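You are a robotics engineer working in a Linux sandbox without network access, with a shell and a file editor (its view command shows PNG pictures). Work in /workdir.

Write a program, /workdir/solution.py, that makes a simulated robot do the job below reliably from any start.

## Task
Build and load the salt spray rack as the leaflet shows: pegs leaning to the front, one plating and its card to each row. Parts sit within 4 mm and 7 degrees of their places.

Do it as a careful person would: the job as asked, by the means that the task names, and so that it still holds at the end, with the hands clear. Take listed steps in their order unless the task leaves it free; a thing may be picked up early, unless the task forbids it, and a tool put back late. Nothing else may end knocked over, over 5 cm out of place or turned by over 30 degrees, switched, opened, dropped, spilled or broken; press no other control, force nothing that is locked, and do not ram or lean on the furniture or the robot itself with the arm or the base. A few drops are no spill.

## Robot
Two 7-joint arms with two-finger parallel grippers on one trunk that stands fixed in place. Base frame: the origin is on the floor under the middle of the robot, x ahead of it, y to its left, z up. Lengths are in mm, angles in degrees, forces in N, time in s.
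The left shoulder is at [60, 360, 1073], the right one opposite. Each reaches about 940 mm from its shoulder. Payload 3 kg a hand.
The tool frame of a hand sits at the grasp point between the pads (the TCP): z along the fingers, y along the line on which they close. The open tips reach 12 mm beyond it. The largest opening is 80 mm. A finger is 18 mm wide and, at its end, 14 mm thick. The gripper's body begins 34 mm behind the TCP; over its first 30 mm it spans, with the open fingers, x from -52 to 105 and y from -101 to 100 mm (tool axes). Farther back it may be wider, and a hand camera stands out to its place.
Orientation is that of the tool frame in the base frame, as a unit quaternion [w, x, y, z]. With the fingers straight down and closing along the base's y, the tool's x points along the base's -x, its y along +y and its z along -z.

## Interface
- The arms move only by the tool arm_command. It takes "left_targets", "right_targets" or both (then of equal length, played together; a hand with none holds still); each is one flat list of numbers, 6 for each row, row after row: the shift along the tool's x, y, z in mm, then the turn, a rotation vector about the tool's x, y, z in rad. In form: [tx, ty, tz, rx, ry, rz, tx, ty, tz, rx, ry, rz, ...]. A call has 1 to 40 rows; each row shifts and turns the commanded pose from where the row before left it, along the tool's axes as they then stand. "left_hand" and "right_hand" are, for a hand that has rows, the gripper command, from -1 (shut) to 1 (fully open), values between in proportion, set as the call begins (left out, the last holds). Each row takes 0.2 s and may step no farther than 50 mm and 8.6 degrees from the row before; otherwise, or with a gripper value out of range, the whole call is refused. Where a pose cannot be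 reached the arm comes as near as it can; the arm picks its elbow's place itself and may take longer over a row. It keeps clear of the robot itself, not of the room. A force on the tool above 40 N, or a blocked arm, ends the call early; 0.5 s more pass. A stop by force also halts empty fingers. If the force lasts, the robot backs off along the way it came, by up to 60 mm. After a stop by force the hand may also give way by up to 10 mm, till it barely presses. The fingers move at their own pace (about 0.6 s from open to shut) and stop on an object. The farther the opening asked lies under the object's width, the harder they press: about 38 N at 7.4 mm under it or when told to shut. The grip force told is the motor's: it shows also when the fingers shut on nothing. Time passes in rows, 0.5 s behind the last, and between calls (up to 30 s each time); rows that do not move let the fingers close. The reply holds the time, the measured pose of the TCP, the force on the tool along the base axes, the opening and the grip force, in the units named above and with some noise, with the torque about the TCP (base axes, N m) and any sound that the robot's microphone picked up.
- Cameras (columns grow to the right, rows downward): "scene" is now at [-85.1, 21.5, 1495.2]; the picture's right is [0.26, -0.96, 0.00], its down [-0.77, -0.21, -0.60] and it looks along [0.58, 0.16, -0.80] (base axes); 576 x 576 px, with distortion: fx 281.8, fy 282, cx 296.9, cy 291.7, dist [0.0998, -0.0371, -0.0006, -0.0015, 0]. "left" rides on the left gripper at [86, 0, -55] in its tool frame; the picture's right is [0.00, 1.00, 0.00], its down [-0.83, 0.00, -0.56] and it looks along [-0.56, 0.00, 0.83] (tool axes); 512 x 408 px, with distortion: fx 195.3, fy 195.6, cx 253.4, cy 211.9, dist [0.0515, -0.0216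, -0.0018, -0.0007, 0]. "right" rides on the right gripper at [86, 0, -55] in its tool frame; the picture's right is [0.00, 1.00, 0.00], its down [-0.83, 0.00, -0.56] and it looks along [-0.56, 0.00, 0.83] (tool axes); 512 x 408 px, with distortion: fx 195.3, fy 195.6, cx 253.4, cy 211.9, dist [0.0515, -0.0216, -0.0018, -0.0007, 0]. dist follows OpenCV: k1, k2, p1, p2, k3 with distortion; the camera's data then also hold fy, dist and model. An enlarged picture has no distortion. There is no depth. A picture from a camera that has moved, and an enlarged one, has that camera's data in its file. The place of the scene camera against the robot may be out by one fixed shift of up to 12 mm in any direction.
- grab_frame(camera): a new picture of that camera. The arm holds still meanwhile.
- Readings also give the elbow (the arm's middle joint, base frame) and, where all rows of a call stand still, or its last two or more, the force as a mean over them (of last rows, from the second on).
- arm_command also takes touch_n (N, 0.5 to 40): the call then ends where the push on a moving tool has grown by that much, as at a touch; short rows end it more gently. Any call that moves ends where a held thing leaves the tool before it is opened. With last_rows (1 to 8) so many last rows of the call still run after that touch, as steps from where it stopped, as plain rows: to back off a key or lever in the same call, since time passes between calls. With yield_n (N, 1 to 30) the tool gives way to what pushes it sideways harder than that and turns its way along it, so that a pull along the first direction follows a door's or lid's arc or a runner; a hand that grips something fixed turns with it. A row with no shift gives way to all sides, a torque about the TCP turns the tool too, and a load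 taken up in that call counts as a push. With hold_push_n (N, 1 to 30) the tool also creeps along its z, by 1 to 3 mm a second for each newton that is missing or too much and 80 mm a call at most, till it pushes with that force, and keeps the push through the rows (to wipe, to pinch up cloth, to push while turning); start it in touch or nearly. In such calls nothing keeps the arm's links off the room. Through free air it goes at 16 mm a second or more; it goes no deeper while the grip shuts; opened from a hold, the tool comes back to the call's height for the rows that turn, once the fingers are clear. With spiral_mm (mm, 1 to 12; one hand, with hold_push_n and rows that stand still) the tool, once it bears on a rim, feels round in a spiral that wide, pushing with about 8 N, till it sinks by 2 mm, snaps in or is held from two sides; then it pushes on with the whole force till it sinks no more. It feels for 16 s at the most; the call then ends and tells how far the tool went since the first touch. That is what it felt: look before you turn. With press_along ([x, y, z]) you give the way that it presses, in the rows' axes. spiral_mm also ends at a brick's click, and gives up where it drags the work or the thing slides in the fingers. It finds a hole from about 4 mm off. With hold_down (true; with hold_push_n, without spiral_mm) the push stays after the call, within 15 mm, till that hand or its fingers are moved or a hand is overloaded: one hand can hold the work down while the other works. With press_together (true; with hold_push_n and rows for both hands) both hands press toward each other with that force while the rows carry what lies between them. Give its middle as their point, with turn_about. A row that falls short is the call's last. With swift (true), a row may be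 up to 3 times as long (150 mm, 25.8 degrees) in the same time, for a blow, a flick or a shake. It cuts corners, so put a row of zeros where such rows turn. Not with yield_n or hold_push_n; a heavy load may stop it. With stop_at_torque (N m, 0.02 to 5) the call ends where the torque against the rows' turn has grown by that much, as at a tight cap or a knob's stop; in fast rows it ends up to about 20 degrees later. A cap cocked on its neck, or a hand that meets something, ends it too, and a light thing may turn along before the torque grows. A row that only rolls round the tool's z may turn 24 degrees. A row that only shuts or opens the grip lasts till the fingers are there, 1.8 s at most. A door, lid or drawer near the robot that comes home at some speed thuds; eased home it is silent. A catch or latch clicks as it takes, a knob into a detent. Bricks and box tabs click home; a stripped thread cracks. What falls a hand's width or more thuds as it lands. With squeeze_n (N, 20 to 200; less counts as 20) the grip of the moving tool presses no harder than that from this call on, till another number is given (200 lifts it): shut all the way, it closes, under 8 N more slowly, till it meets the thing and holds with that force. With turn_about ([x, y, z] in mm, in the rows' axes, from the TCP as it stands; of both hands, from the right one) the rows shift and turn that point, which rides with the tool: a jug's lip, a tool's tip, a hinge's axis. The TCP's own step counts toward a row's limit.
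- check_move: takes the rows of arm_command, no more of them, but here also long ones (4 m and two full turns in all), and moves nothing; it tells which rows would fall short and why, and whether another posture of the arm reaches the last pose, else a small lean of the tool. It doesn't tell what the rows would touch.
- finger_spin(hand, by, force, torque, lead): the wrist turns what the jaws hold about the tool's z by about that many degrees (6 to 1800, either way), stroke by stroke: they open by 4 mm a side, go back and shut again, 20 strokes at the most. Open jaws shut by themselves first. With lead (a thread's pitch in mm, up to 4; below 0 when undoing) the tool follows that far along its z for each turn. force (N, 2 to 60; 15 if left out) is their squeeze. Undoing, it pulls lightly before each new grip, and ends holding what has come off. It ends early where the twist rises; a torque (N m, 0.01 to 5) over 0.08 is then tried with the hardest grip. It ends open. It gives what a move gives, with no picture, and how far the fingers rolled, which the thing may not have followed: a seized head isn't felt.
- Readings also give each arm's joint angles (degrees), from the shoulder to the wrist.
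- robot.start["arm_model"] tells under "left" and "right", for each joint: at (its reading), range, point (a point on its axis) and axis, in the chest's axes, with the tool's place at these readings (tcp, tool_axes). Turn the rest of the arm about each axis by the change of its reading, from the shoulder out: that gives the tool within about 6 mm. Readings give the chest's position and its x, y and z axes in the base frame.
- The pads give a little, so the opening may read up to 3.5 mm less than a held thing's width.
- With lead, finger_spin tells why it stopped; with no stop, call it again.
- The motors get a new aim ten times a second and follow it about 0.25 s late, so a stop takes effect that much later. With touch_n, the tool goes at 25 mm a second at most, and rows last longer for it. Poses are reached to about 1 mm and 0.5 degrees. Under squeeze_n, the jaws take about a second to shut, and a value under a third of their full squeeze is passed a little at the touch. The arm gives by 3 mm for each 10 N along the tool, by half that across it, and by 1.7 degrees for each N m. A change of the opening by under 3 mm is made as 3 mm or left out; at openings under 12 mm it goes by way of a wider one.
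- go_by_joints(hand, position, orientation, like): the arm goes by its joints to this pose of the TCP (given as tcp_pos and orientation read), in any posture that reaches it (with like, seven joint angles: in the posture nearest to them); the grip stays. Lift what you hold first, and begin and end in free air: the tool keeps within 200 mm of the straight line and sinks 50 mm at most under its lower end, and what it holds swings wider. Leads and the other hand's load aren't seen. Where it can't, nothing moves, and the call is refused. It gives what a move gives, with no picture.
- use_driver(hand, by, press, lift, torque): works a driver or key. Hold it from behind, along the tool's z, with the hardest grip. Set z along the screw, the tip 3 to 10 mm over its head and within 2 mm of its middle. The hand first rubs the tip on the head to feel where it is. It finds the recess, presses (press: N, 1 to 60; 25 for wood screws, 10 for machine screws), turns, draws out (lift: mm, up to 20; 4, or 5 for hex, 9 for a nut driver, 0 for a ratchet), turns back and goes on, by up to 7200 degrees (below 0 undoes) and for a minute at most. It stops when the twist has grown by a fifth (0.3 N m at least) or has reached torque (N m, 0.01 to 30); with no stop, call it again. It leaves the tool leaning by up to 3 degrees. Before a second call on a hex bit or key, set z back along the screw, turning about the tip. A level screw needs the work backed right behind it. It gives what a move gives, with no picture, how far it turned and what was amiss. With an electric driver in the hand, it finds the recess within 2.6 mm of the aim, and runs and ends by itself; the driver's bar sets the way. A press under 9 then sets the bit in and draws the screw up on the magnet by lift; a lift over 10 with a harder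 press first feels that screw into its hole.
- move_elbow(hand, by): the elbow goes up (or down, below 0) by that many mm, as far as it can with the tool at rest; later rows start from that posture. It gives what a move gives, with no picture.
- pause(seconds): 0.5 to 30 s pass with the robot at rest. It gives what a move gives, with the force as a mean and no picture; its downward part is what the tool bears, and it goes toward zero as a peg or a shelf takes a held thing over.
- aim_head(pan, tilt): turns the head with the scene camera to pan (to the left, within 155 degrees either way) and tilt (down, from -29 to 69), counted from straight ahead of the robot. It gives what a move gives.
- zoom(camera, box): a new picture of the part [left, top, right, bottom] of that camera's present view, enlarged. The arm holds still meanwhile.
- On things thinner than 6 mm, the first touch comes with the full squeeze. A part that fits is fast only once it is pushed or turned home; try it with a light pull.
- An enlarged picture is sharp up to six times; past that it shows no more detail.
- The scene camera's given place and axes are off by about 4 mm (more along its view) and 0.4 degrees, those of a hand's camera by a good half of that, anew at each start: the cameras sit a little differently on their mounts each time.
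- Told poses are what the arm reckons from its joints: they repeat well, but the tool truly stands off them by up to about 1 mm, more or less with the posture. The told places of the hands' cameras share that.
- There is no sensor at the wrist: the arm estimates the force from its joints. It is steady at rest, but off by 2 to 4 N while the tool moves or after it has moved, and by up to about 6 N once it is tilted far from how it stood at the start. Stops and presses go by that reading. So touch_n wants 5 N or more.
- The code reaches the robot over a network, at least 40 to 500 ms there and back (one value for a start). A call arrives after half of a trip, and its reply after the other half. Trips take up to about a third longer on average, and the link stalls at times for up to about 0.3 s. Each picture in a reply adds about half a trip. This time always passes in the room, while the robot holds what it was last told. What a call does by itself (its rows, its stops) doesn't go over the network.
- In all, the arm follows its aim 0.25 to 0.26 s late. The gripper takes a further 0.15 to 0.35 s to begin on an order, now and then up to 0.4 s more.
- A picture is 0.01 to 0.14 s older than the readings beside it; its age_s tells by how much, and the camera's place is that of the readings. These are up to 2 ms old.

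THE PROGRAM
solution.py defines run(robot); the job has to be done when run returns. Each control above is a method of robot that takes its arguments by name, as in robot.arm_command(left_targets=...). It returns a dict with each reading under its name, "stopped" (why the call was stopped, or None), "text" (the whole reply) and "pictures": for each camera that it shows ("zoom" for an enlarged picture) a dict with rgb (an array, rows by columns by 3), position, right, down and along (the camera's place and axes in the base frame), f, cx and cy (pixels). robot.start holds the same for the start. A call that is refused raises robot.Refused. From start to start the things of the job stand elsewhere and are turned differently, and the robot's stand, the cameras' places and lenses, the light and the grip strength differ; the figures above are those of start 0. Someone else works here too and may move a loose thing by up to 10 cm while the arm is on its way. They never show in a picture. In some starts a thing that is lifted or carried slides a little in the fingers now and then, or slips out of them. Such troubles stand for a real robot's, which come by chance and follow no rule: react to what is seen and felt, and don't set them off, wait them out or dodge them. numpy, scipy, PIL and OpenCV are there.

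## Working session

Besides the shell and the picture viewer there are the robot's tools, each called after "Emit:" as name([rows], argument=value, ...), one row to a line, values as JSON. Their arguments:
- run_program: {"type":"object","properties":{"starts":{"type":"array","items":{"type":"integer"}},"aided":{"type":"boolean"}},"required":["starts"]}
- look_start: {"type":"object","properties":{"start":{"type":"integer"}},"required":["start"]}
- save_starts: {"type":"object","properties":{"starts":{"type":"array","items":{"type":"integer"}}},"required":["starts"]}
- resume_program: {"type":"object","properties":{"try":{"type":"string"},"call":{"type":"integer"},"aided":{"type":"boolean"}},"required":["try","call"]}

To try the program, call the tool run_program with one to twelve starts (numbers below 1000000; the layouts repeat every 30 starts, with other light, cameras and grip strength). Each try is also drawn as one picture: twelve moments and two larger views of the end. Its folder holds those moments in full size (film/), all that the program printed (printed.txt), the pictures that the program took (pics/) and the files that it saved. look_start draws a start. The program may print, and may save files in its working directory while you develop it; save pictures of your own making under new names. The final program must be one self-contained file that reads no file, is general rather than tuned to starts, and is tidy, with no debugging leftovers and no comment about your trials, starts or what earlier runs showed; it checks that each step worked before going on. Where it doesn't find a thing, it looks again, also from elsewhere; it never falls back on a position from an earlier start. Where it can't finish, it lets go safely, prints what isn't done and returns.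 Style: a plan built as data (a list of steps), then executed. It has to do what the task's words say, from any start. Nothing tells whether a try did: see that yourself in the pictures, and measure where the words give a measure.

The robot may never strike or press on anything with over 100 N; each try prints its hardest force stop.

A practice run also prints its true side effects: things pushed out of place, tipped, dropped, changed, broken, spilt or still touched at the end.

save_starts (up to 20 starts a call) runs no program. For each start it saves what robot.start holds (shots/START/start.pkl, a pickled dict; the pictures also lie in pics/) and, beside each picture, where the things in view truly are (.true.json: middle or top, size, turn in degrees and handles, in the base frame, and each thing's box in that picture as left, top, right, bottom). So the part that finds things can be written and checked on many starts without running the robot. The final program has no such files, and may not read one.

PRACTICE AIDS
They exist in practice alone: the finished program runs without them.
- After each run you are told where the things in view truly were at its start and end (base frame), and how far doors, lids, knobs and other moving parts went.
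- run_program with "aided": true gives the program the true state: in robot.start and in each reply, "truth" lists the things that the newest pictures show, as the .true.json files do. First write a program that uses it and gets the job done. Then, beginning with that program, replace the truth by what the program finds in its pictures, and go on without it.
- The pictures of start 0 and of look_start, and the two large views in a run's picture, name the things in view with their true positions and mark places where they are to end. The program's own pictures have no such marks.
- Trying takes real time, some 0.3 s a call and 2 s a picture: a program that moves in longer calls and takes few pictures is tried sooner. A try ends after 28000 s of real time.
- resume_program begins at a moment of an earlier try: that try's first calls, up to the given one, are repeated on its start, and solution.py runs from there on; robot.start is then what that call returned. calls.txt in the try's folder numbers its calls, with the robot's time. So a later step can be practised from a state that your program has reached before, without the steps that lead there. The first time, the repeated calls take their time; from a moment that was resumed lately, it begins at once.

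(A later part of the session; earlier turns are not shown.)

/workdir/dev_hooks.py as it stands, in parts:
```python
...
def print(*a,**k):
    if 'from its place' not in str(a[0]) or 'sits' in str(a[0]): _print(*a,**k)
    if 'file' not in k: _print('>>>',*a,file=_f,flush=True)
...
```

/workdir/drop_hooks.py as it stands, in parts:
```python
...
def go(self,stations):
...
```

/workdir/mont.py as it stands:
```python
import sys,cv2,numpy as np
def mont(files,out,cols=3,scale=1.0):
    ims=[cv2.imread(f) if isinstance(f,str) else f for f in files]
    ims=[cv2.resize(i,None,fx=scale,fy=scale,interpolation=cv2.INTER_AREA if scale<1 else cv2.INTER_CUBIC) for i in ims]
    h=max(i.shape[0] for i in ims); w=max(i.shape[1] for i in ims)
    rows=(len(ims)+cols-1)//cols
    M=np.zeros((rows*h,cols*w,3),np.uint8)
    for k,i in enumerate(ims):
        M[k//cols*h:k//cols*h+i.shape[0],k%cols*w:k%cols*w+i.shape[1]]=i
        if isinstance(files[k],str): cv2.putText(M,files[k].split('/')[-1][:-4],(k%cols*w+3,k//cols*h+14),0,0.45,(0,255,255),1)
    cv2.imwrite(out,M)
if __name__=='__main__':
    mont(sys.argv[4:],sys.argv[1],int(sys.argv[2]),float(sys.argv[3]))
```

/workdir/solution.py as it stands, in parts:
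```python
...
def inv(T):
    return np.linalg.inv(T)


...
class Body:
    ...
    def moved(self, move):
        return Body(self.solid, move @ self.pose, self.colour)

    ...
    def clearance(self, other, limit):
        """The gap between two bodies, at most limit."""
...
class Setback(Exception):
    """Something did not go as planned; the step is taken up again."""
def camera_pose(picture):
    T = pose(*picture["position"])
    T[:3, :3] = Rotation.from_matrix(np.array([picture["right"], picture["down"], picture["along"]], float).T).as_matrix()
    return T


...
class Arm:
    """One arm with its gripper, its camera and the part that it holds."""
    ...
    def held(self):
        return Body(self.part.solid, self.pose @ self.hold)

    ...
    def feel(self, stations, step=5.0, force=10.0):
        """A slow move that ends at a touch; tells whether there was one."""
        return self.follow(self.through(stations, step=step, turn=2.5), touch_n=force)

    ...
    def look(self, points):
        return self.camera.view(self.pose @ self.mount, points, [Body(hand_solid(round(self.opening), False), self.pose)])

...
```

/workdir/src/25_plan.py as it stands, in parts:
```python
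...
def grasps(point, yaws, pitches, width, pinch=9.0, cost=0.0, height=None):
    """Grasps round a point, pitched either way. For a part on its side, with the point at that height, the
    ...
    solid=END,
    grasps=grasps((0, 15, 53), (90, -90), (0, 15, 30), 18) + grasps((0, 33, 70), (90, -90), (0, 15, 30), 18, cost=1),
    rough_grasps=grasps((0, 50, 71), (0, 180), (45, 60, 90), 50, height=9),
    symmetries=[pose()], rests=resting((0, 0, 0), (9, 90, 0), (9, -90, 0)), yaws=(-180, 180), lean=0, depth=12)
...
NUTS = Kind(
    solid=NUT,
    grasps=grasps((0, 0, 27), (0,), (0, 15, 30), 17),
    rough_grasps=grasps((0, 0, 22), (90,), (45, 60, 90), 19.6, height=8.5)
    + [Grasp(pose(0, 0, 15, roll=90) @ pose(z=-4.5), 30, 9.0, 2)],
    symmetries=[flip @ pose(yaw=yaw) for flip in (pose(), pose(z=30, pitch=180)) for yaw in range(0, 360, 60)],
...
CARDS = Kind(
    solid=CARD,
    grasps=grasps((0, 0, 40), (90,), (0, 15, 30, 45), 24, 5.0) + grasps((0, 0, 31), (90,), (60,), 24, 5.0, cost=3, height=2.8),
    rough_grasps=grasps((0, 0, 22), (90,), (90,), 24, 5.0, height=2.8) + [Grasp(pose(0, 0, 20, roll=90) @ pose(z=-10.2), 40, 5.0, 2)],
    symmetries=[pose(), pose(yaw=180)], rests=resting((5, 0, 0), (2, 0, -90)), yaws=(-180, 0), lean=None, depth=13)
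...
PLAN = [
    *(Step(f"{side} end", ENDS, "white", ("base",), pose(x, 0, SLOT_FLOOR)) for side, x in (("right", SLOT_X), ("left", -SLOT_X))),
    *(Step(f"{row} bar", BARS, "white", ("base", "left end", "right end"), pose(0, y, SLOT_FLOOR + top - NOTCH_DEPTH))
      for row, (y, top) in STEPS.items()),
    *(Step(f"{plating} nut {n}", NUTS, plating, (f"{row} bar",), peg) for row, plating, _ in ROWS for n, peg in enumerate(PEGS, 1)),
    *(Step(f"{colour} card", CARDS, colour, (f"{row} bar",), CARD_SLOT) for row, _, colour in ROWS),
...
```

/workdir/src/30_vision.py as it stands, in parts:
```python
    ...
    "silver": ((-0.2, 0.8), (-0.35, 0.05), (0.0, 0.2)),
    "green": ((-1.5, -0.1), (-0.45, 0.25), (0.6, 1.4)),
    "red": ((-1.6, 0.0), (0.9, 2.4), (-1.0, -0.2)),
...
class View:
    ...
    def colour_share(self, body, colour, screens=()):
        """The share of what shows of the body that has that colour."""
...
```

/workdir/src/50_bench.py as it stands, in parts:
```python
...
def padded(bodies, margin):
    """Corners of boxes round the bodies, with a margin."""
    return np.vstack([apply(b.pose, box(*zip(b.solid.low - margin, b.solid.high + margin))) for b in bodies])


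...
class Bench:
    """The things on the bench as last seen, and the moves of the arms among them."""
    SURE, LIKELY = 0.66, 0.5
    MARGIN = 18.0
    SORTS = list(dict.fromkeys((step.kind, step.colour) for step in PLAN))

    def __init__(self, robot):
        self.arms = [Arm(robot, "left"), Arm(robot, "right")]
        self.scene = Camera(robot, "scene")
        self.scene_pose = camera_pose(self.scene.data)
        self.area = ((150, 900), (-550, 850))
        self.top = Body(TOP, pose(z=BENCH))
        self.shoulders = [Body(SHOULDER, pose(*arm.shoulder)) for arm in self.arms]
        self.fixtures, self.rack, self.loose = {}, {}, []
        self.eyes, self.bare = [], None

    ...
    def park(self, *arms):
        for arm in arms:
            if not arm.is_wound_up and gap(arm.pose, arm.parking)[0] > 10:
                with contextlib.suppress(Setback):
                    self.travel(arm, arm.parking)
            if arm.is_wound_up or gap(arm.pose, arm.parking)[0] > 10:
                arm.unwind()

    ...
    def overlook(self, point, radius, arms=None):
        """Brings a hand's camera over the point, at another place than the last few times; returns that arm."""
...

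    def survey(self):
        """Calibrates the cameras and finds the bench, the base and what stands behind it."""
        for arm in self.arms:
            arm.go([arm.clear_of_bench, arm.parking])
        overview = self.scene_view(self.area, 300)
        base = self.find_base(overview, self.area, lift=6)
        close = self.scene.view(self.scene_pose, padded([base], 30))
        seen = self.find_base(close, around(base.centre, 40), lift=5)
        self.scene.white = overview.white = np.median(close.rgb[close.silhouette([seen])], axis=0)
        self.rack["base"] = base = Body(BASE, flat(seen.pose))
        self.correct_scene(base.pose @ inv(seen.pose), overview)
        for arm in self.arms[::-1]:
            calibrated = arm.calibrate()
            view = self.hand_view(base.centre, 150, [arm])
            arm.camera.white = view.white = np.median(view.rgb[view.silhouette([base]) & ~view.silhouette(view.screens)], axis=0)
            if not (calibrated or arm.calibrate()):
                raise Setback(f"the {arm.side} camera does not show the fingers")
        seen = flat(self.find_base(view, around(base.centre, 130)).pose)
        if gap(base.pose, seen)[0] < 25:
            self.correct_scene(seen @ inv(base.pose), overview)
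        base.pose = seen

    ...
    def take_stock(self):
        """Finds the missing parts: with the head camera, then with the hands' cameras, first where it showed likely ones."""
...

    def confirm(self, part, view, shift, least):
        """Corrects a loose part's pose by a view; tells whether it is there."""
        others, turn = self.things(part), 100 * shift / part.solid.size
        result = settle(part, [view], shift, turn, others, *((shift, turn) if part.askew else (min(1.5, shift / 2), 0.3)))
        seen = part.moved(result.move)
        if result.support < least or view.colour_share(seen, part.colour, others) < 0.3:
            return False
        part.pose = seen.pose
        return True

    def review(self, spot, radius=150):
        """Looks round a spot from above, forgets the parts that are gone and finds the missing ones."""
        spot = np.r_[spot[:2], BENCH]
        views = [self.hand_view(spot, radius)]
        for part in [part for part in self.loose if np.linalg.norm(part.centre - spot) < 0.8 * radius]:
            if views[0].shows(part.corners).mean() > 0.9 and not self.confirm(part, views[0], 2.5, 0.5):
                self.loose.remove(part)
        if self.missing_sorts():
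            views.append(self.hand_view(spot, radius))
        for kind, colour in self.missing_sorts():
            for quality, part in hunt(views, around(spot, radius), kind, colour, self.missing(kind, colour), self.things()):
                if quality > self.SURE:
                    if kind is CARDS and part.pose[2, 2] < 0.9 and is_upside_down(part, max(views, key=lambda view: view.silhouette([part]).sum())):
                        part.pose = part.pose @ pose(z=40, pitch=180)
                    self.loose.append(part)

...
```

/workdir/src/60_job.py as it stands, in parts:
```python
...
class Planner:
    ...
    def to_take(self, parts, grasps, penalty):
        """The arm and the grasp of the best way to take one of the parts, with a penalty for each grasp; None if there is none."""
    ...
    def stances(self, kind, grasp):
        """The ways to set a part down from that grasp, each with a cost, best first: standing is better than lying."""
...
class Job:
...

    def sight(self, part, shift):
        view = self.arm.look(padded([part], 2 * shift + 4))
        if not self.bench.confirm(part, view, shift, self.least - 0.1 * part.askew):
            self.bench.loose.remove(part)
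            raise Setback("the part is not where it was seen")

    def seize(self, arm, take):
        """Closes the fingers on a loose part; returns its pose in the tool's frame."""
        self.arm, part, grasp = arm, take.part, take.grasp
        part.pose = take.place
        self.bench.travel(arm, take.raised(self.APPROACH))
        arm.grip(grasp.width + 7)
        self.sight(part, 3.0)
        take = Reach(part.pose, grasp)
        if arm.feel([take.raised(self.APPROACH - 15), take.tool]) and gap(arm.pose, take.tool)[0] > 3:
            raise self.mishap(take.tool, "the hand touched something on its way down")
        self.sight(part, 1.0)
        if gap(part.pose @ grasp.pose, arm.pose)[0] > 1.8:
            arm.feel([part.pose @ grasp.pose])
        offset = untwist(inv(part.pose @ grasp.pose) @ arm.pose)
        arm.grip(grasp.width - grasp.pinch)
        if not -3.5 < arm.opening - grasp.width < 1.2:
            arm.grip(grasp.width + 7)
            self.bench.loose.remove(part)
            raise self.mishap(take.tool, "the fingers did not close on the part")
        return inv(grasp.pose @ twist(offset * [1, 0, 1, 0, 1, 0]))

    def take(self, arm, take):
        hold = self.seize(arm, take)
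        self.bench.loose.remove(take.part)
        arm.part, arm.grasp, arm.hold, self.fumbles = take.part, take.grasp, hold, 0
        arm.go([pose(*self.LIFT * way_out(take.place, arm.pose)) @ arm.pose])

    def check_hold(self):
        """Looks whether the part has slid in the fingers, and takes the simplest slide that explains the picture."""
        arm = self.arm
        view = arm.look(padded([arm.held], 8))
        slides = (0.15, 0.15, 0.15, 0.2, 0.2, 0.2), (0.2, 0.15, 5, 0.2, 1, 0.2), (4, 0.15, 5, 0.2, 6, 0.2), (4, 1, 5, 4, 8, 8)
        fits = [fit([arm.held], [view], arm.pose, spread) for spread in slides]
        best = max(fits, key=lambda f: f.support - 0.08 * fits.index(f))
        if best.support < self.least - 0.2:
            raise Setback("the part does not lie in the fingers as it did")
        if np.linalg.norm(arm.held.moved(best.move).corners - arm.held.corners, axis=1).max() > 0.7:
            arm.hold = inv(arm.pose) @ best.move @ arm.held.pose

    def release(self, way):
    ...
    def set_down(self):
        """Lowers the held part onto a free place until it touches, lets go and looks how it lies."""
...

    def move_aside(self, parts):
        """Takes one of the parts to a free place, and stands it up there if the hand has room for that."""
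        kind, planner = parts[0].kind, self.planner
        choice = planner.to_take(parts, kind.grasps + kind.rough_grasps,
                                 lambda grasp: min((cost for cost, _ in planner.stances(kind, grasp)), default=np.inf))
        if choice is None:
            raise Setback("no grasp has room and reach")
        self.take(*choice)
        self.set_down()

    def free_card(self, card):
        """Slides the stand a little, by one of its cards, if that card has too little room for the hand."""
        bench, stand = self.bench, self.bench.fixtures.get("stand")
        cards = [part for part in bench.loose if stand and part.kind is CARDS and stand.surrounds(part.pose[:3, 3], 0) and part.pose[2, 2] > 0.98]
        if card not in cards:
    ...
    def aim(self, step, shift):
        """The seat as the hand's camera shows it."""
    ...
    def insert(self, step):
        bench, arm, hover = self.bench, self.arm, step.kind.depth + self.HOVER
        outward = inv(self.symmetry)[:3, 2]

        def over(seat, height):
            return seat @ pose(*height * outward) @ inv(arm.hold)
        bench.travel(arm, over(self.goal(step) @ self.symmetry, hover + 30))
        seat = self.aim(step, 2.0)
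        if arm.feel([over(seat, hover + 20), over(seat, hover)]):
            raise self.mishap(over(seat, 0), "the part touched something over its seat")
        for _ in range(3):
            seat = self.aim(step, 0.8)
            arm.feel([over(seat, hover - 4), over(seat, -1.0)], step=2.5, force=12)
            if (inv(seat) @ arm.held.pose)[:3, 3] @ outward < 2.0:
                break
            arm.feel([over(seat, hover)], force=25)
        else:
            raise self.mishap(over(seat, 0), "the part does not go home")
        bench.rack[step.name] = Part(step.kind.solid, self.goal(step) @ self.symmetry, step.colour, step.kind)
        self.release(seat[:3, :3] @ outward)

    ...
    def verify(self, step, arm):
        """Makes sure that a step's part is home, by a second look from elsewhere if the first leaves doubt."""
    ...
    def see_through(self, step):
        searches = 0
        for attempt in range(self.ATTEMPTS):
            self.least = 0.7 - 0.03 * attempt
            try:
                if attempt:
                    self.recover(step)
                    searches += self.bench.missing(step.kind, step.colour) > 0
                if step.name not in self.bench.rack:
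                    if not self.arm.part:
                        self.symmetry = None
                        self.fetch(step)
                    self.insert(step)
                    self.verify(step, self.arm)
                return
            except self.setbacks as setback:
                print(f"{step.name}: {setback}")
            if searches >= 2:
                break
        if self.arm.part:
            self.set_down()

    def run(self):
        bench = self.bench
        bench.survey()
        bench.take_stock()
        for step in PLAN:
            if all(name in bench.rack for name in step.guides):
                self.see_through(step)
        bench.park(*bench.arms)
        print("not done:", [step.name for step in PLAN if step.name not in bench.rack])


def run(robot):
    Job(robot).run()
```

```bash
cd /workdir && L=runs/016_start8/log.txt; sed -n 690,751p $L | grep -v check_hold | cut -c1-200 | sed 's/ q \[[^]]*\]//' | grep -v "^   costs"; L=runs/016_start1/log.txt; n=$(grep -n "green card: the part is not" $L | cut -d: -f1); echo; sed -n "$((n-24)),$((n+16))p" $L | cut -c1-170| sed 's/ q \[[^]]*\]//'
```

```text
755s l park/travel/go 7 [ 328.8  700.5 1129.9] err [ 0.6  1.2  0.1 -0.1 -0.1  0.3] w 80.1 0.0 F [0.6, 0.8, 0.0] 
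   to_seat right [ 640.9 -192.1  795.4 -170.7   15.  -180. ] tilt 15 w 24.0 cramp 0.0 -> [ 397.7  152.   849.  -175.8   15.  -180. ] tilt 15 w 24.0 cramp 6.8 3.2s
760s r seize/travel/go 18 [ 640.9 -193.1  857.5] err [ 0.9 -1.   2.7  0.2  0.1  0.2] w 80.1 0.1 F [-1.5, -0.1, 0.5] 
761s r take/seize/grip 1 [ 640.8 -192.9  857.5] err [ 0.1  0.2 -0.  -0.2 -0.  -0.3] w 31.2 0.0 F [-1.1, 0.1, -0.1] 
  fit#296 sight card [-3.   2.  -1.1  0.  -0.  -0.1] sup 1.00 f 980
  colour blue 0.97
765s r take/seize/feel 14 [ 638.1 -190.1  793.6] err [-0.  -0.   0.7  0.   0.1 -0.2] w 31.2 0.0 F [-0.7, 0.0, 2.9] 
  fit#297 sight card [-0.1 -0.1  0.  -0.   0.   0.1] sup 0.99 f 768
  colour blue 0.95
767s r take/seize/grip 1 [ 638.1 -190.3  793.8] err [-0.  -0.2 -0.2  0.1  0.  -0. ] w 23.4 21.6 F [-0.6, -0.1, 2.5] 
768s r fetch/take/go 2 [ 638.5 -190.8  829.1] err [-0.4 -0.7 -0.2 -0.1 -0.   0.1] w 23.4 22.1 F [-0.2, 2.4, 2.4] 
772s r insert/travel/go 14 [397.2 152.6 898. ] err [ 1.1  0.7  1.1 -0.1  0.1  0.1] w 23.4 21.7 F [-2.0, -0.5, 1.0] 
  fit#302 aim bar [-0.2 -0.8 -0.6  0.1 -0.  -0. ] sup 0.90 f 271
775s r see_through/insert/feel 6 [398.1 150.9 869.3] err [-0.4 -0.2 -0.5  0.4 -0.1  0.1] w 23.4 21.4 F [0.7, 0.5, 0.7] 
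  fit#307 aim bar [-0.1 -0.4 -0.7 -0.   0.  -0.1] sup 0.89 f 184
778s r see_through/insert/feel 11 [395.3 151.3 859.1] err [ -3.3   0.7 -11.8  -0.1  -0.2  -0.3] w 23.4 21.2 F [-0.4, 0.4, 1.2] stopped in row 9 (right hand): the force
779s r see_through/insert/feel 2 [397.6 150.4 868.5] err [-1.  -0.4  0.8  0.1 -0.2  0.2] w 23.4 21.7 F [-0.3, -1.1, 0.7] 
  fit#312 aim bar [ 0.4 -0.1 -0.7 -0.   0.  -0.1] sup 0.89 f 184
783s r see_through/insert/feel 10 [395.7 151.6 858.9] err [ -3.3   1.  -11.6  -0.1   0.4   0.1] w 23.4 21.9 F [-2.8, -0.8, 2.8] stopped in row 9 (right hand): the forc
784s r see_through/insert/feel 3 [397.4 149.6 868.3] err [-0.4 -1.1  0.8 -0.1 -0.2  0.1] w 23.4 21.7 F [-2.6, -0.2, -0.5] 
  fit#317 aim bar [ 0.   0.2 -0.6 -0.1  0.   0.1] sup 0.92 f 184
787s r see_through/insert/feel 10 [396.1 151.9 859.5] err [ -3.8   1.1 -11.9   0.    0.2  -0.3] w 23.4 21.7 F [-3.1, 0.3, 3.7] stopped in row 8 (right hand): the force
788s r see_through/insert/feel 2 [397.2 149.2 868. ] err [ 0.1 -1.7  1.1  0.1  0.2 -0.2] w 23.4 21.7 F [-1.2, -0.4, -0.7] 
>>> blue card: the part does not go home
791s r see_through/recover/feel 3 [397.3 149.1 908. ] err [-0.1 -0.1  0.   0.2 -0.1  0.4] w 23.4 21.5 F [-1.1, -0.9, -0.1] 
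793s r overlook/travel/go 7 [ 422.1  229.3 1095.1] err [ 0.9 -0.  -0.4 -0.2 -0.2 -0.5] w 23.4 21.6 F [-1.7, -1.2, 0.1] 
  fit#318 find_rack base [-0.3  0.5  0.1  0.  -0.1  0.1] sup 0.82 f 269
796s r insert/travel/go 7 [396.4 151.2 900.4] err [ 0.6  0.2 -1.1  0.2  0.3  0.3] w 23.4 21.5 F [-0.7, 0.8, 2.0] 
  fit#323 aim bar [-0.6  0.1 -0.6  0.1  0.  -0.1] sup 0.90 f 270
800s r see_through/insert/feel 7 [399.3 151.  867.6] err [-1.  -0.2  1.1 -0.2 -0.1 -0.3] w 23.4 21.9 F [-0.4, 0.3, 2.4] 
  fit#328 aim bar [ 0.2 -0.4 -1.  -0.1  0.   0.1] sup 0.91 f 184
803s r see_through/insert/feel 10 [397.9 151.3 847.9] err [-0.2  0.4 -1.9  0.2 -0.3  0.2] w 23.4 21.7 F [-0.9, -0.1, 4.0] 
804s r insert/release/grip 1 [397.8 150.8 846.1] err [ 0.6 -0.5  1.7 -0.   0.  -0. ] w 30.6 0.1 F [-1.0, -0.4, 0.4] 
806s r insert/release/go 3 [398.  151.4 896.3] err [-0.3  0.5 -0.1 -0.   0.  -0. ] w 30.6 0.0 F [-2.1, 0.9, 1.8] 
  fit#329 measure bar [-0.5  0.3 -0.2  0.1  0.   0. ] sup 0.87 f 326
  fit#330 measure card [-0.3 -0.2 -0.3 -0.1 -0.  -0.3] sup 0.93 f 326
  colour blue 0.97
>>> blue card: 0.5 mm and 0.3 degrees from its place

   costs [5.6 6.1 6.7 8.  8.2]
456s l park/travel/go 19 [ 327.1  698.1 1130.8] err [ 3.4  0.4 -0.8  0.1 -0.2 -0.2] w 22.4 0.0 F [0.0, -0.3, -0.4] 
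   to_take right [ 760.3 -115.7  794.9  165.3   15.   180. ] tilt 15 w 24.0 cramp 1.0 3.7s
458s r raise_elbow [ 330.8 -700.1 1128.9] elbow [-38.0, -396.0, 1382.1] [-18.0, -375.1, 1390.2] 
463s r seize/travel/go 21 [ 760.8 -116.4  859.5] err [-0.5 -0.5  0.6 -0.   0.3  0.1] w 79.9 0.1 F [0.9, 1.0, 1.2] 
464s r free_card/seize/grip 1 [ 760.6 -116.3  859.1] err [ 0.3  0.   0.3 -0.  -0.1  0. ] w 31.3 0.0 F [1.3, 1.1, 1.2] 
  fit#243 sight card [-1.1 -0.3 -0.1  0.1 -0.  -0.9] sup 1.00 f 980
  colour blue 0.99
467s r free_card/seize/feel 13 [ 758.6 -115.9  795. ] err [ 0.6 -0.  -0.3 -0.   0.3 -0.2] w 31.3 0.0 F [1.7, 0.2, 3.7] 
  fit#244 sight card [-0.4  0.1 -0.1  0.   0.   0. ] sup 0.97 f 772
  colour blue 0.95
469s r free_card/seize/grip 1 [ 758.7 -116.   795.4] err [-0.2 -0.1 -0.4  0.2 -0.   0.5] w 23.5 21.4 F [1.9, -0.6, 4.0] 
471s r fetch/free_card/feel 8 [ 758.8 -140.1  796. ] err [-0.3 -0.1 -0.5 -0.1  0.   0. ] w 23.5 21.6 F [1.2, 2.4, 0.3] 
472s r fetch/free_card/grip 1 [ 758.8 -140.1  796.1] err [-0.   0.  -0.1 -0.2  0.  -0.5] w 31.3 0.1 F [0.9, 1.4, -0.5] 
473s r fetch/free_card/go 3 [ 758.3 -140.4  860.6] err [ 0.5 -0.4  0.4  0.1 -0.  -0. ] w 31.3 0.0 F [0.7, -0.2, -0.3] 
  fit#245 free_card stand [-1.4  0.4  0.6 -0.1 -0.   1.3] sup 0.84 f 345
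   costs [17.7 20.2 20.7 20.8 20.9]
   to_seat right [772.7 -91.  794.7 169.3  30.  180. ] tilt 30 w 24.0 cramp 1.9 -> [ 655.5  211.1  889.  -175.4   30.   180. ] tilt 30 w 24.0 cramp 6.1 1.1s
476s r seize/travel/go 4 [773.5 -91.2 859.3] err [-0.5 -0.1  0.8  0.2 -0.4  0.2] w 31.3 0.0 F [1.9, -1.6, 0.0] 
  fit#246 sight card [-1.   0.   0.2  0.  -0.  -3.9] sup 1.00 f 817
  colour green 0.98
479s r take/seize/feel 13 [771.5 -90.3 795.9] err [-0.1  0.6 -1.  -0.   0.2  0. ] w 31.3 0.1 F [1.0, -0.6, 2.4] 
  fit#247 sight card [-0.   0.   0.4  0.  -0.  -0. ] sup 1.00 f 743
  colour green 0.29
>>> green card: the part is not where it was seen
481s r see_through/recover/feel 3 [771.4 -90.5 836. ] err [-0.  -0.2 -0.1  0.1  0.  -0. ] w 31.3 0.0 F [1.7, -0.7, -1.1] 
484s r overlook/travel/go 11 [ 667.  -195.1  928.4] err [ 0.5  0.1  1.1 -0.1 -0.  -0.3] w 31.3 0.1 F [1.5, 1.4, 2.7] 
486s r hand_view/overlook/grip 1 [ 667.  -194.9  928.6] err [-0.1  0.1 -0.2  0.  -0.   0.1] w 79.9 0.0 F [1.5, 1.4, 2.8] 
  fit#248 review card [ 0.8  1.2  0.6  0.   0.  -1.1] sup 0.71 f 329
  colour red 0.69
  fit#249 review card [ 1.1  0.   0.3  0.  -0.  -0.8] sup 0.89 f 329
  colour blue 0.87
490s r overlook/travel/go 14 [667.1  13.4 930.1] err [-0.4 -0.2 -0.6  0.1 -0.1  0. ] w 79.9 0.1 F [0.7, -1.6, 2.1] 
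  hunt#250 card green ['0.83[772.5 -90.1 775.7  75.3  -0.   -0. ]'] 3.4s
   stand_shift None 0.0s
   costs [16.9 19.9 20.3 20.7 20.7]
   to_seat right [772.5 -90.1 795.7 165.2  30.  180. ] tilt 30 w 24.0 cramp 0.9 -> [ 655.5  211.1  889.  -175.4   30.   180. ] tilt 30 w 24.0 cramp 6.1 2.2s
497s r seize/travel/go 13 [772.1 -90.2 859.8] err [ 0.8 -0.1  0.6  0.  -0.3  0.2] w 79.9 0.0 F [-0.3, 0.4, 1.1] 
498s r take/seize/grip 1 [772.  -90.  859.8] err [ 0.1  0.2 -0.1 -0.1  0.   0. ] w 30.9 0.0 F [-0.2, 0.5, 1.0] 
  fit#251 sight card [-0.5 -0.8  1.8  0.   0.  -0.3] sup 0.81 f 824
  colour green 0.91
```

```bash
cd /workdir && L=runs/016_start8/log.txt; sed -n 690,751p $L | grep -E "check_hold|aim" | cut -c1-100; python3 mont.py /tmp/m.png 3 0.8 runs/016_start8/f30[3-7].jpg runs/016_start1/f247.jpg
```

```text
  fit#298 check_hold card [-0.1 -0.  -0.1  0.  -0.  -0. ] sup 0.80 f 698
  fit#299 check_hold card [-0.  -0.  -0.3  0.  -0.9 -0. ] sup 1.00 f 698
  fit#300 check_hold card [ 0.2 -0.  -0.4  0.  -1.3 -0. ] sup 1.00 f 698
  fit#301 check_hold card [ 0.2  0.  -0.4  0.2 -1.3  0.2] sup 1.00 f 698
  fit#302 aim bar [-0.2 -0.8 -0.6  0.1 -0.  -0. ] sup 0.90 f 271
  fit#303 check_hold card [-0. -0. -0.  0. -0. -0.] sup 0.79 f 698
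  fit#304 check_hold card [-0.  -0.  -0.1  0.   0.4 -0. ] sup 0.79 f 698
  fit#305 check_hold card [-1.2 -0.   0.7  0.   5.3 -0. ] sup 0.98 f 698
  fit#306 check_hold card [-1.3  0.   0.8  0.2  5.5  0.3] sup 0.98 f 698
  fit#307 aim bar [-0.1 -0.4 -0.7 -0.   0.  -0.1] sup 0.89 f 184
  fit#308 check_hold card [-0. -0. -0.  0. -0. -0.] sup 0.84 f 696
  fit#309 check_hold card [-0.  -0.   1.   0.  -0.1 -0. ] sup 0.71 f 696
  fit#310 check_hold card [-0.4 -0.  -0.7  0.   7.1 -0. ] sup 0.68 f 696
  fit#311 check_hold card [-2.1 -0.1  1.5 -0.5  7.3 -0.6] sup 0.87 f 696
  fit#312 aim bar [ 0.4 -0.1 -0.7 -0.   0.  -0.1] sup 0.89 f 184
  fit#313 check_hold card [-0. -0. -0.  0. -0. -0.] sup 0.84 f 696
  fit#314 check_hold card [-0.  -0.  -0.   0.  -0.5 -0. ] sup 0.82 f 696
  fit#315 check_hold card [-3.1 -0.   1.2  0.   9.7 -0. ] sup 0.83 f 696
  fit#316 check_hold card [ 1.  -0.1 -0.7 -1.9  2.5 -2. ] sup 0.80 f 696
  fit#317 aim bar [ 0.   0.2 -0.6 -0.1  0.   0.1] sup 0.92 f 184
  fit#319 check_hold card [-0.1  0.  -0.  -0.  -0.   0. ] sup 0.79 f 696
  fit#320 check_hold card [-0.   0.  -0.1 -0.  -0.6  0. ] sup 0.79 f 696
  fit#321 check_hold card [ 1.1 -0.  -0.9  0.  -6.3 -0. ] sup 1.00 f 696
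  fit#322 check_hold card [ 1.2  0.  -0.9  0.3 -6.4  0.2] sup 1.00 f 696
  fit#323 aim bar [-0.6  0.1 -0.6  0.1  0.  -0.1] sup 0.90 f 270
  fit#324 check_hold card [ 0.1 -0.   0.   0.   0.1  0. ] sup 1.00 f 699
  fit#325 check_hold card [ 0.  -0.   0.3  0.   1.6 -0. ] sup 1.00 f 699
  fit#326 check_hold card [-0.9 -0.   0.7  0.   3.  -0. ] sup 1.00 f 699
  fit#327 check_hold card [-0.9  0.   0.8  0.1  3.1 -0.1] sup 1.00 f 699
  fit#328 aim bar [ 0.2 -0.4 -1.  -0.1  0.   0.1] sup 0.91 f 184
```

View /tmp/m.png

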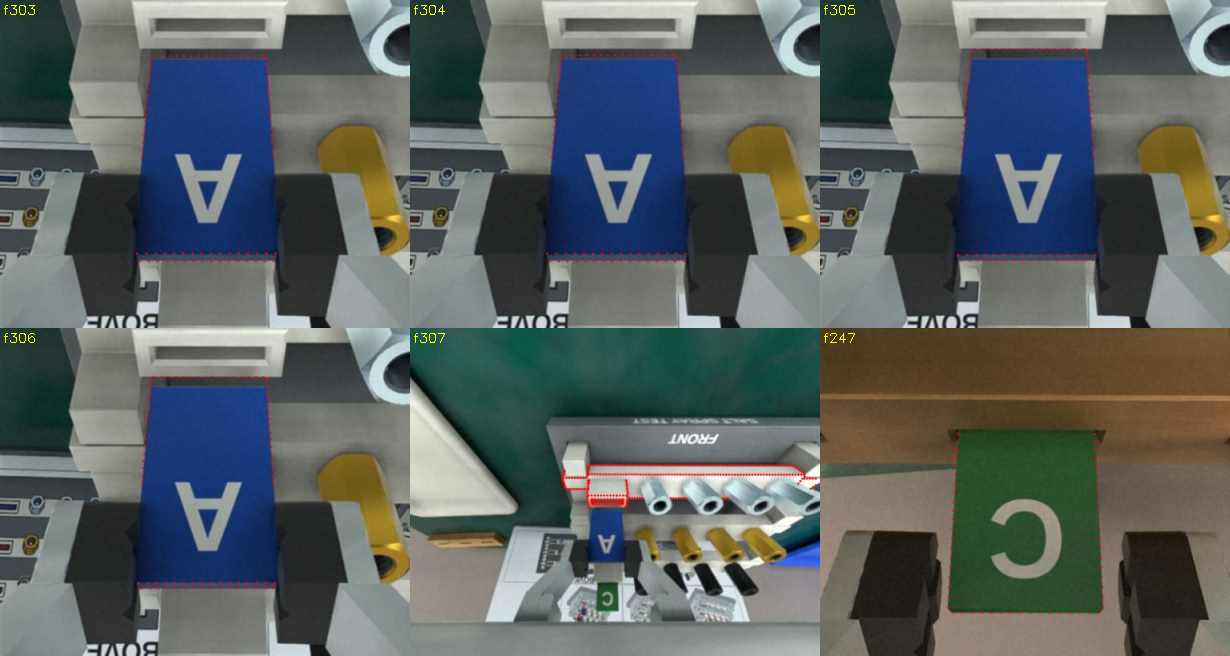

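```bash
cd /workdir && L=runs/016_start8/log.txt; sed -n 68,131p $L | cut -c1-175 | sed 's/ q \[[^]]*\]//; s/ w [0-9.]* [0-9.]* F/ F/' | grep -v "^   costs"; python3 mont.py /tmp/m.png 3 1 runs/016_start8/f0{25,30,35,46,51,53}.jpg
```

```text
115s l park/travel/go 31 [ 328.1  700.2 1129.9] err [ 1.3  1.4  0.1  0.3 -0.1  0. ] F [1.4, 0.2, -0.8] 
   to_seat right [ 296.1  318.2  802.5  -97.2   30.  -179.7] tilt 30 w 18.0 cramp 0.0 -> [ 448.5  338.3  813.  -175.9   30.  -180. ] tilt 30 w 18.0 cramp 0.4 6.0s
117s r raise_elbow [ 333.5 -700.2 1128. ] elbow [-41.0, -403.0, 1381.0] [11.9, -348.9, 1396.0] 
124s r seize/travel/go 31 [295.4 316.9 867.2] err [ 1.3  0.3 -0.4 -0.1  0.1  0.4] F [-0.7, -0.3, 3.2] 
126s r take/seize/grip 1 [295.4 316.9 867.1] err [ 0.  -0.   0.1 -0.   0.2 -0.1] F [-0.6, -0.3, 3.2] 
  fit#19 sight end [ 0.1 -1.7 -0.4  0.   0.1 -0.2] sup 0.94 f 217
  colour white 0.85
129s r take/seize/feel 14 [296.3 316.9 802.7] err [-0.7  0.  -0.3  0.1 -0.3 -0.1] F [-1.5, -0.6, 4.6] 
  fit#20 sight end [-0.2 -0.   0.4  0.2  0.  -0. ] sup 0.97 f 184
  colour white 0.45
131s r take/seize/grip 1 [296.2 317.2 802.3] err [-0.   0.1  0.5 -0.2  0.1 -0. ] F [-1.7, 0.3, 4.6] 
132s r fetch/take/go 2 [296.4 317.  837.2] err [ 0.2 -0.3  0.   0.1 -0.1  0.1] F [-1.8, 0.4, -0.7] 
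136s r insert/travel/go 15 [449.  338.4 863.3] err [ 0.   0.1 -0.1  0.2 -0.1  0. ] F [-0.1, -1.5, -0.6] 
  fit#21 check_hold end [-0.  -0.   0.   0.  -0.   0.1] sup 0.92 f 184
  fit#22 check_hold end [-0.  -0.  -0.   0.  -0.   0.1] sup 0.92 f 184
  fit#23 check_hold end [-0.  -0.  -0.   0.  -0.   0.1] sup 0.93 f 184
  fit#24 check_hold end [-0.  -0.2 -0.   0.1 -0.1  0.2] sup 0.92 f 184
  fit#25 aim base [ 0.4  0.6  0.1  0.1  0.  -0.4] sup 0.79 f 184
139s r see_through/insert/feel 8 [449.4 338.9 833.6] err [-0.1  0.2 -0.3 -0.5  0.  -0.2] F [1.3, -0.8, -0.1] 
  fit#26 check_hold end [-0.  -0.   0.   0.  -0.   0.1] sup 0.97 f 184
  fit#27 check_hold end [-0.  -0.   0.   0.  -0.   0.1] sup 0.97 f 184
  fit#28 check_hold end [-0.2 -0.  -1.   0.  -0.8  0.1] sup 0.99 f 184
  fit#29 check_hold end [-0.  -0.1  0.   0.  -0.   0.2] sup 0.97 f 184
  fit#30 aim base [ 0.4 -0.3  1.8 -0.2 -0.1  0.1] sup 0.71 f 184
142s r see_through/insert/feel 9 [450.  338.8 823.5] err [-5.   0.  -8.1  0.   0.4  0.1] F [-1.1, -2.1, 0.4] stopped in row 9 (righ
144s r see_through/insert/feel 3 [449.6 339.2 835. ] err [ 0.1  0.4 -0.   0.4 -0.3 -0. ] F [0.0, 0.0, -0.9] 
  fit#31 check_hold end [-0.  -0.  -0.   0.   0.   0.2] sup 0.95 f 184
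  fit#32 check_hold end [-0.  -0.  -0.   0.   0.   0.2] sup 0.95 f 184
  fit#33 check_hold end [-0.  -0.  -0.   0.   0.   0.2] sup 0.95 f 184
  fit#34 check_hold end [-0.  -0.1 -0.   0.1  0.   0.2] sup 0.95 f 184
  fit#35 aim base [ 0.4 -0.3  1.9 -0.2 -0.1  0.1] sup 0.75 f 184
147s r see_through/insert/feel 9 [449.7 338.  822. ] err [-3.5 -0.4 -7.1 -0.2  0.1 -0.4] F [-0.3, -0.3, 0.4] stopped in row 9 (righ
148s r see_through/insert/feel 3 [450.7 338.5 835.7] err [-0.8 -0.  -0.2  0.1  0.   0.2] F [0.7, 0.3, -2.2] 
  fit#36 check_hold end [-0.  -0.  -0.   0.   0.   0.2] sup 0.97 f 184
  fit#37 check_hold end [-0.  -0.   0.   0.   0.1  0.2] sup 0.97 f 184
  fit#38 check_hold end [-0.1 -0.  -0.7  0.  -0.5  0.2] sup 0.97 f 184
  fit#39 check_hold end [-0.  -0.2  0.   0.1  0.   0.3] sup 0.96 f 184
  fit#40 aim base [ 0.4 -0.4  1.9 -0.2 -0.1  0.1] sup 0.74 f 184
152s r see_through/insert/feel 9 [449.9 338.1 822.5] err [-3.6  0.  -7.7  0.2  0.4 -0. ] F [-2.0, -0.1, -0.7] stopped in row 9 (rig
153s r see_through/insert/feel 3 [451.4 337.6 835.6] err [-0.9 -0.6 -0.1 -0.1 -0.6  0.3] F [0.5, -0.3, -0.4] 
>>> left end: the part does not go home
155s r see_through/recover/feel 3 [451.  337.4 875.8] err [ 0.3 -0.2 -0.4 -0.   0.  -0. ] F [-0.8, 1.4, -2.4] 
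158s r overlook/travel/go 8 [ 424.   230.3 1094.4] err [-0.5  0.1  0.3 -0.   0.2 -0.2] F [-2.5, -0.5, -2.6] 
  fit#41 find_rack base [ 1.4 -0.8 -0.5 -0.  -0.   0.3] sup 0.84 f 270
161s r insert/travel/go 8 [450.2 336.9 863.1] err [-0.6  0.3  0.4  0.2 -0.1  0.1] F [-1.5, 1.1, -1.3] 
  fit#42 check_hold end [-0.  -0.  -0.   0.   0.   0.2] sup 0.93 f 184
  fit#43 check_hold end [-0.  -0.  -0.   0.   0.   0.2] sup 0.93 f 184
  fit#44 check_hold end [-0.  -0.  -0.   0.   0.   0.2] sup 0.93 f 184
  fit#45 check_hold end [-0.  -0.2 -0.   0.2  0.   0.3] sup 0.94 f 184
  fit#46 aim base [ 0.9  0.8 -0.4  0.1  0.   0. ] sup 0.96 f 184
164s r see_through/insert/feel 8 [451.1 337.6 833.5] err [-0.9  0.4 -0.2 -0.4 -0.1 -0.1] F [0.1, -1.2, 0.2] 
  fit#47 check_hold end [-0.  -0.  -0.   0.   0.   0.2] sup 0.97 f 184
  fit#48 check_hold end [-0.  -0.  -0.   0.   0.   0.2] sup 0.95 f 184
  fit#49 check_hold end [-0.2 -0.  -0.9  0.  -0.6  0.2] sup 0.97 f 184
  fit#50 check_hold end [-0.  -0.1 -0.   0.2  0.   0.3] sup 0.96 f 184
  fit#51 aim base [ 0.4 -0.3  1.4 -0.1 -0.1  0. ] sup 0.88 f 184
167s r see_through/insert/feel 9 [449.7 337.5 813.4] err [ 1.   0.4 -0.3  0.  -0.   0.2] F [-3.7, -0.4, -0.5] 
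168s r insert/release/grip 1 [451.2 336.8 813.3] err [-1.2 -0.8  0.8  0.  -0.   0. ] F [-0.4, 0.0, -0.1] 
170s r insert/release/go 3 [450.1 336.8 863.1] err [ 1.  -0.  -0.3 -0.   0.  -0.1] F [0.8, 1.7, 0.6] 
  fit#52 measure base [-0.4  0.3 -0.6  0.1  0.1 -0.1] sup 0.92 f 184
  fit#53 measure end [-1.  -0.2 -0.4  0.  -0.2 -0.1] sup 0.93 f 184
  colour white 0.79
>>> left end: 1.1 mm and 0.3 degrees from its place
```

View /tmp/m.png

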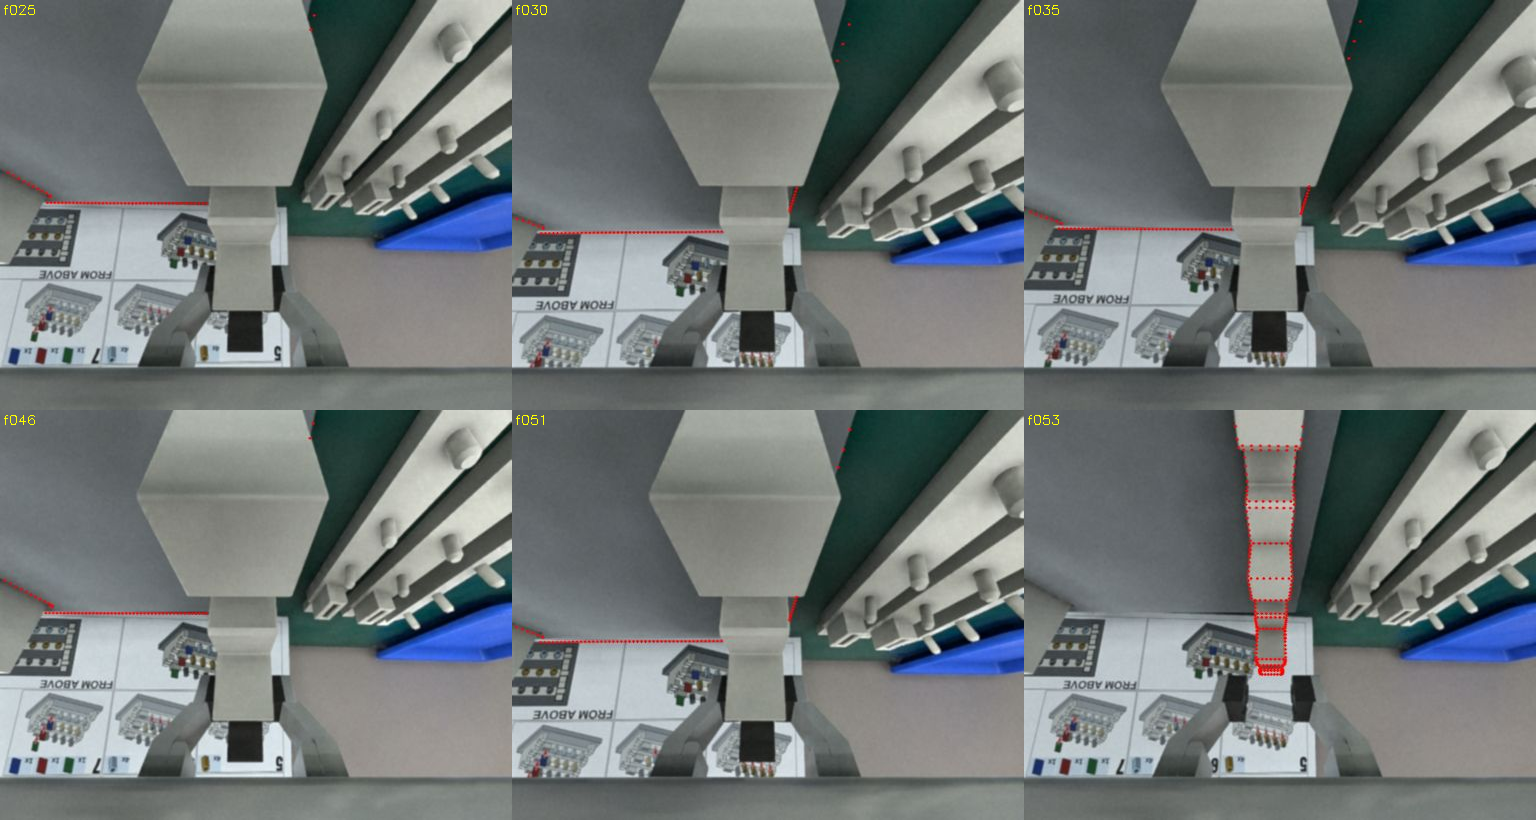

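```bash
cd /workdir && python3 - <<'EOF'
import re
def sub(path,old,new):
    s=open(path).read(); assert s.count(old)==1,(path,old,s.count(old)); open(path,'w').write(s.replace(old,new))
J='src/60_job.py'; B='src/50_bench.py'
sub(J,'''        if np.linalg.norm(arm.held.moved(best.move).corners - arm.held.corners, axis=1).max() > 0.7:
            arm.hold = inv(arm.pose) @ best.move @ arm.held.pose
''','''        arm.hold = inv(arm.pose) @ best.move @ arm.held.pose
''')
sub(J,'''        for _ in range(3):
            seat = self.aim(step, 0.8)
            arm.feel([over(seat, hover - 4), over(seat, -1.0)], step=2.5, force=12)
''','''        for force in (12, 20):
            seat = self.aim(step, 0.8)
            arm.feel([over(seat, hover - 4), over(seat, -1.0)], step=2.5, force=force)
''')
sub(J,'''    def sight(self, part, shift):
        view = self.arm.look(padded([part], 2 * shift + 4))
        if not self.bench.confirm(part, view, shift, self.least - 0.1 * part.askew):
''','''    def sight(self, part, shift, share):
        view = self.arm.look(padded([part], 2 * shift + 4))
        if not self.bench.confirm(part, view, shift, self.least - 0.1 * part.askew, share):
''')
sub(J,"self.sight(part, 3.0)","self.sight(part, 3.0, 0.25)")
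sub(J,"self.sight(part, 1.0)","self.sight(part, 1.0, 0.0)")
sub(B,"def confirm(self, part, view, shift, least):","def confirm(self, part, view, shift, least, share):")
sub(B,'"""Corrects a loose part\'s pose by a view; tells whether it is there."""','"""Corrects a loose part\'s pose by a view; tells whether enough of its edges and of its colour are there."""')
sub(B,"view.colour_share(seen, part.colour, others) < 0.3:","view.colour_share(seen, part.colour, others) < share:")
sub(B,"self.confirm(part, views[0], 2.5, 0.5)","self.confirm(part, views[0], 2.5, 0.5, 0.3)")
sub('src/30_vision.py','"green": ((-1.5, -0.1), (-0.45, 0.25), (0.6, 1.4)),','"green": ((-1.6, -0.1), (-0.45, 0.45), (0.55, 1.4)),')
# head turn on a further survey
sub(B,'''        self.arms = [Arm(robot, "left"), Arm(robot, "right")]
''','''        self.robot = robot
        self.arms = [Arm(robot, "left"), Arm(robot, "right")]
''')
sub(B,'''    def survey(self):
''','''    def turn_head(self, pan):
        self.robot.aim_head(pan=pan, tilt=53)
        self.scene_pose = camera_pose(self.robot.grab_frame(camera="scene")["pictures"]["scene"])

    def survey(self):
''')
sub(B,'''        for arm in self.arms:
            arm.go([arm.clear_of_bench, arm.parking])
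''','''        self.area = self.REACH
        for arm in self.arms:
            arm.go([arm.clear_of_bench, arm.parking])
''')
sub(B,"        self.area = ((150, 900), (-550, 850))\n","        self.area = self.REACH\n")
sub(B,"    MARGIN = 18.0\n","    MARGIN = 18.0\n    REACH = (150, 900), (-550, 850)\n")
# neighbours
sub(J,'''    def move_aside(self, parts):
        """Takes one of the parts to a free place, and stands it up there if the hand has room for that."""
        kind, planner = parts[0].kind, self.planner
        choice = planner.to_take(parts, kind.grasps + kind.rough_grasps,
                                 lambda grasp: min((cost for cost, _ in planner.stances(kind, grasp)), default=np.inf))
        if choice is None:
            raise Setback("no grasp has room and reach")
        self.take(*choice)
        self.set_down()
''','''    def move_aside(self, parts):
        """Takes one of the parts to a free place and stands it up there if it can; failing that, one of their neighbours."""
        def distance(other):
            return min(part.clearance(other, 60) for part in parts)
        neighbours = sorted((other for other in self.bench.loose if other not in parts and distance(other) < 60), key=distance)
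        for group in [parts, *([other] for other in neighbours)]:
            kind = group[0].kind
            choice = self.planner.to_take(group, kind.grasps + kind.rough_grasps, lambda grasp: min(
                (cost for cost, _ in self.planner.stances(kind, grasp)), default=np.inf))
            if choice:
                self.take(*choice)
                return self.set_down()
        raise Setback("no grasp has room and reach")
''')
s=open(J).read()
a=s.index("            if searches >= 2:"); 
s=s[:a]+'''            if searches >= 2:
                break
        self.empty_hand()

    def empty_hand(self):
        for _ in range(3):
            with contextlib.suppress(*self.setbacks):
                if self.arm.part:
                    self.set_down()

    def prepare(self):
        """Finds the base and the parts, with the head turned another way each time that this fails."""
        for pan in (None, 0, 30, -25):
            try:
                if pan is not None:
                    self.bench.turn_head(pan)
                self.bench.survey()
                return self.bench.take_stock()
            except self.setbacks as setback:
                print(f"looking over the bench: {setback}")
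        self.bench.rack.clear()

    def inspect(self):
        """Looks once more at the load, and strikes from the rack what is no longer home."""
        steps = [step for step in PLAN if step.kind in (NUTS, CARDS) and step.name in self.bench.rack]
        for guides, row in itertools.groupby(sorted(steps, key=lambda step: step.guides), key=lambda step: step.guides):
            with contextlib.suppress(*self.setbacks):
                self.arm = self.bench.overlook(self.bench.rack[guides[0]].centre, 70)
                for step in row:
                    self.verify(step, self.arm)

    def run(self):
        rack = self.bench.rack
        self.prepare()
        for _ in range(self.ROUNDS):
            for step in PLAN:
                if step.name not in rack and all(name in rack for name in step.guides) and not self.arm.part:
                    self.see_through(step)
            self.inspect()
            if all(step.name in rack for step in PLAN):
                break
        self.empty_hand()
        for arm in self.bench.arms:
            with contextlib.suppress(*self.setbacks):
                self.bench.park(arm)
        undone = [step.name for step in PLAN if step.name not in rack]
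        print("Not done: " + ", ".join(undone) if undone else "The rack is built and loaded.")


def run(robot):
    Job(robot).run()
'''
open(J,'w').write(s)
sub('src/25_plan.py','''    grasps=grasps((0, 15, 53), (90, -90), (0, 15, 30), 18) + grasps((0, 33, 70), (90, -90), (0, 15, 30), 18, cost=1),
''','''    grasps=grasps((0, 15, 53), (90, -90), (0, 15), 18) + grasps((0, 33, 70), (90, -90), (0, 15), 18, cost=1)
    + grasps((0, 15, 53), (90, -90), (30,), 18, cost=3) + grasps((0, 33, 70), (90, -90), (30,), 18, cost=3),
''')
EOF
sed -i "s/if 'from its place' not in str(a\[0\]) or 'sits' in str(a\[0\])/if 'from its place' not in str(a[0]) or 'sits' in str(a[0])/" dev_hooks.py
cat src/*.py dev_hooks.py drop_hooks.py > solution.py; python3 -m py_compile solution.py
```

```text
(no output)
```

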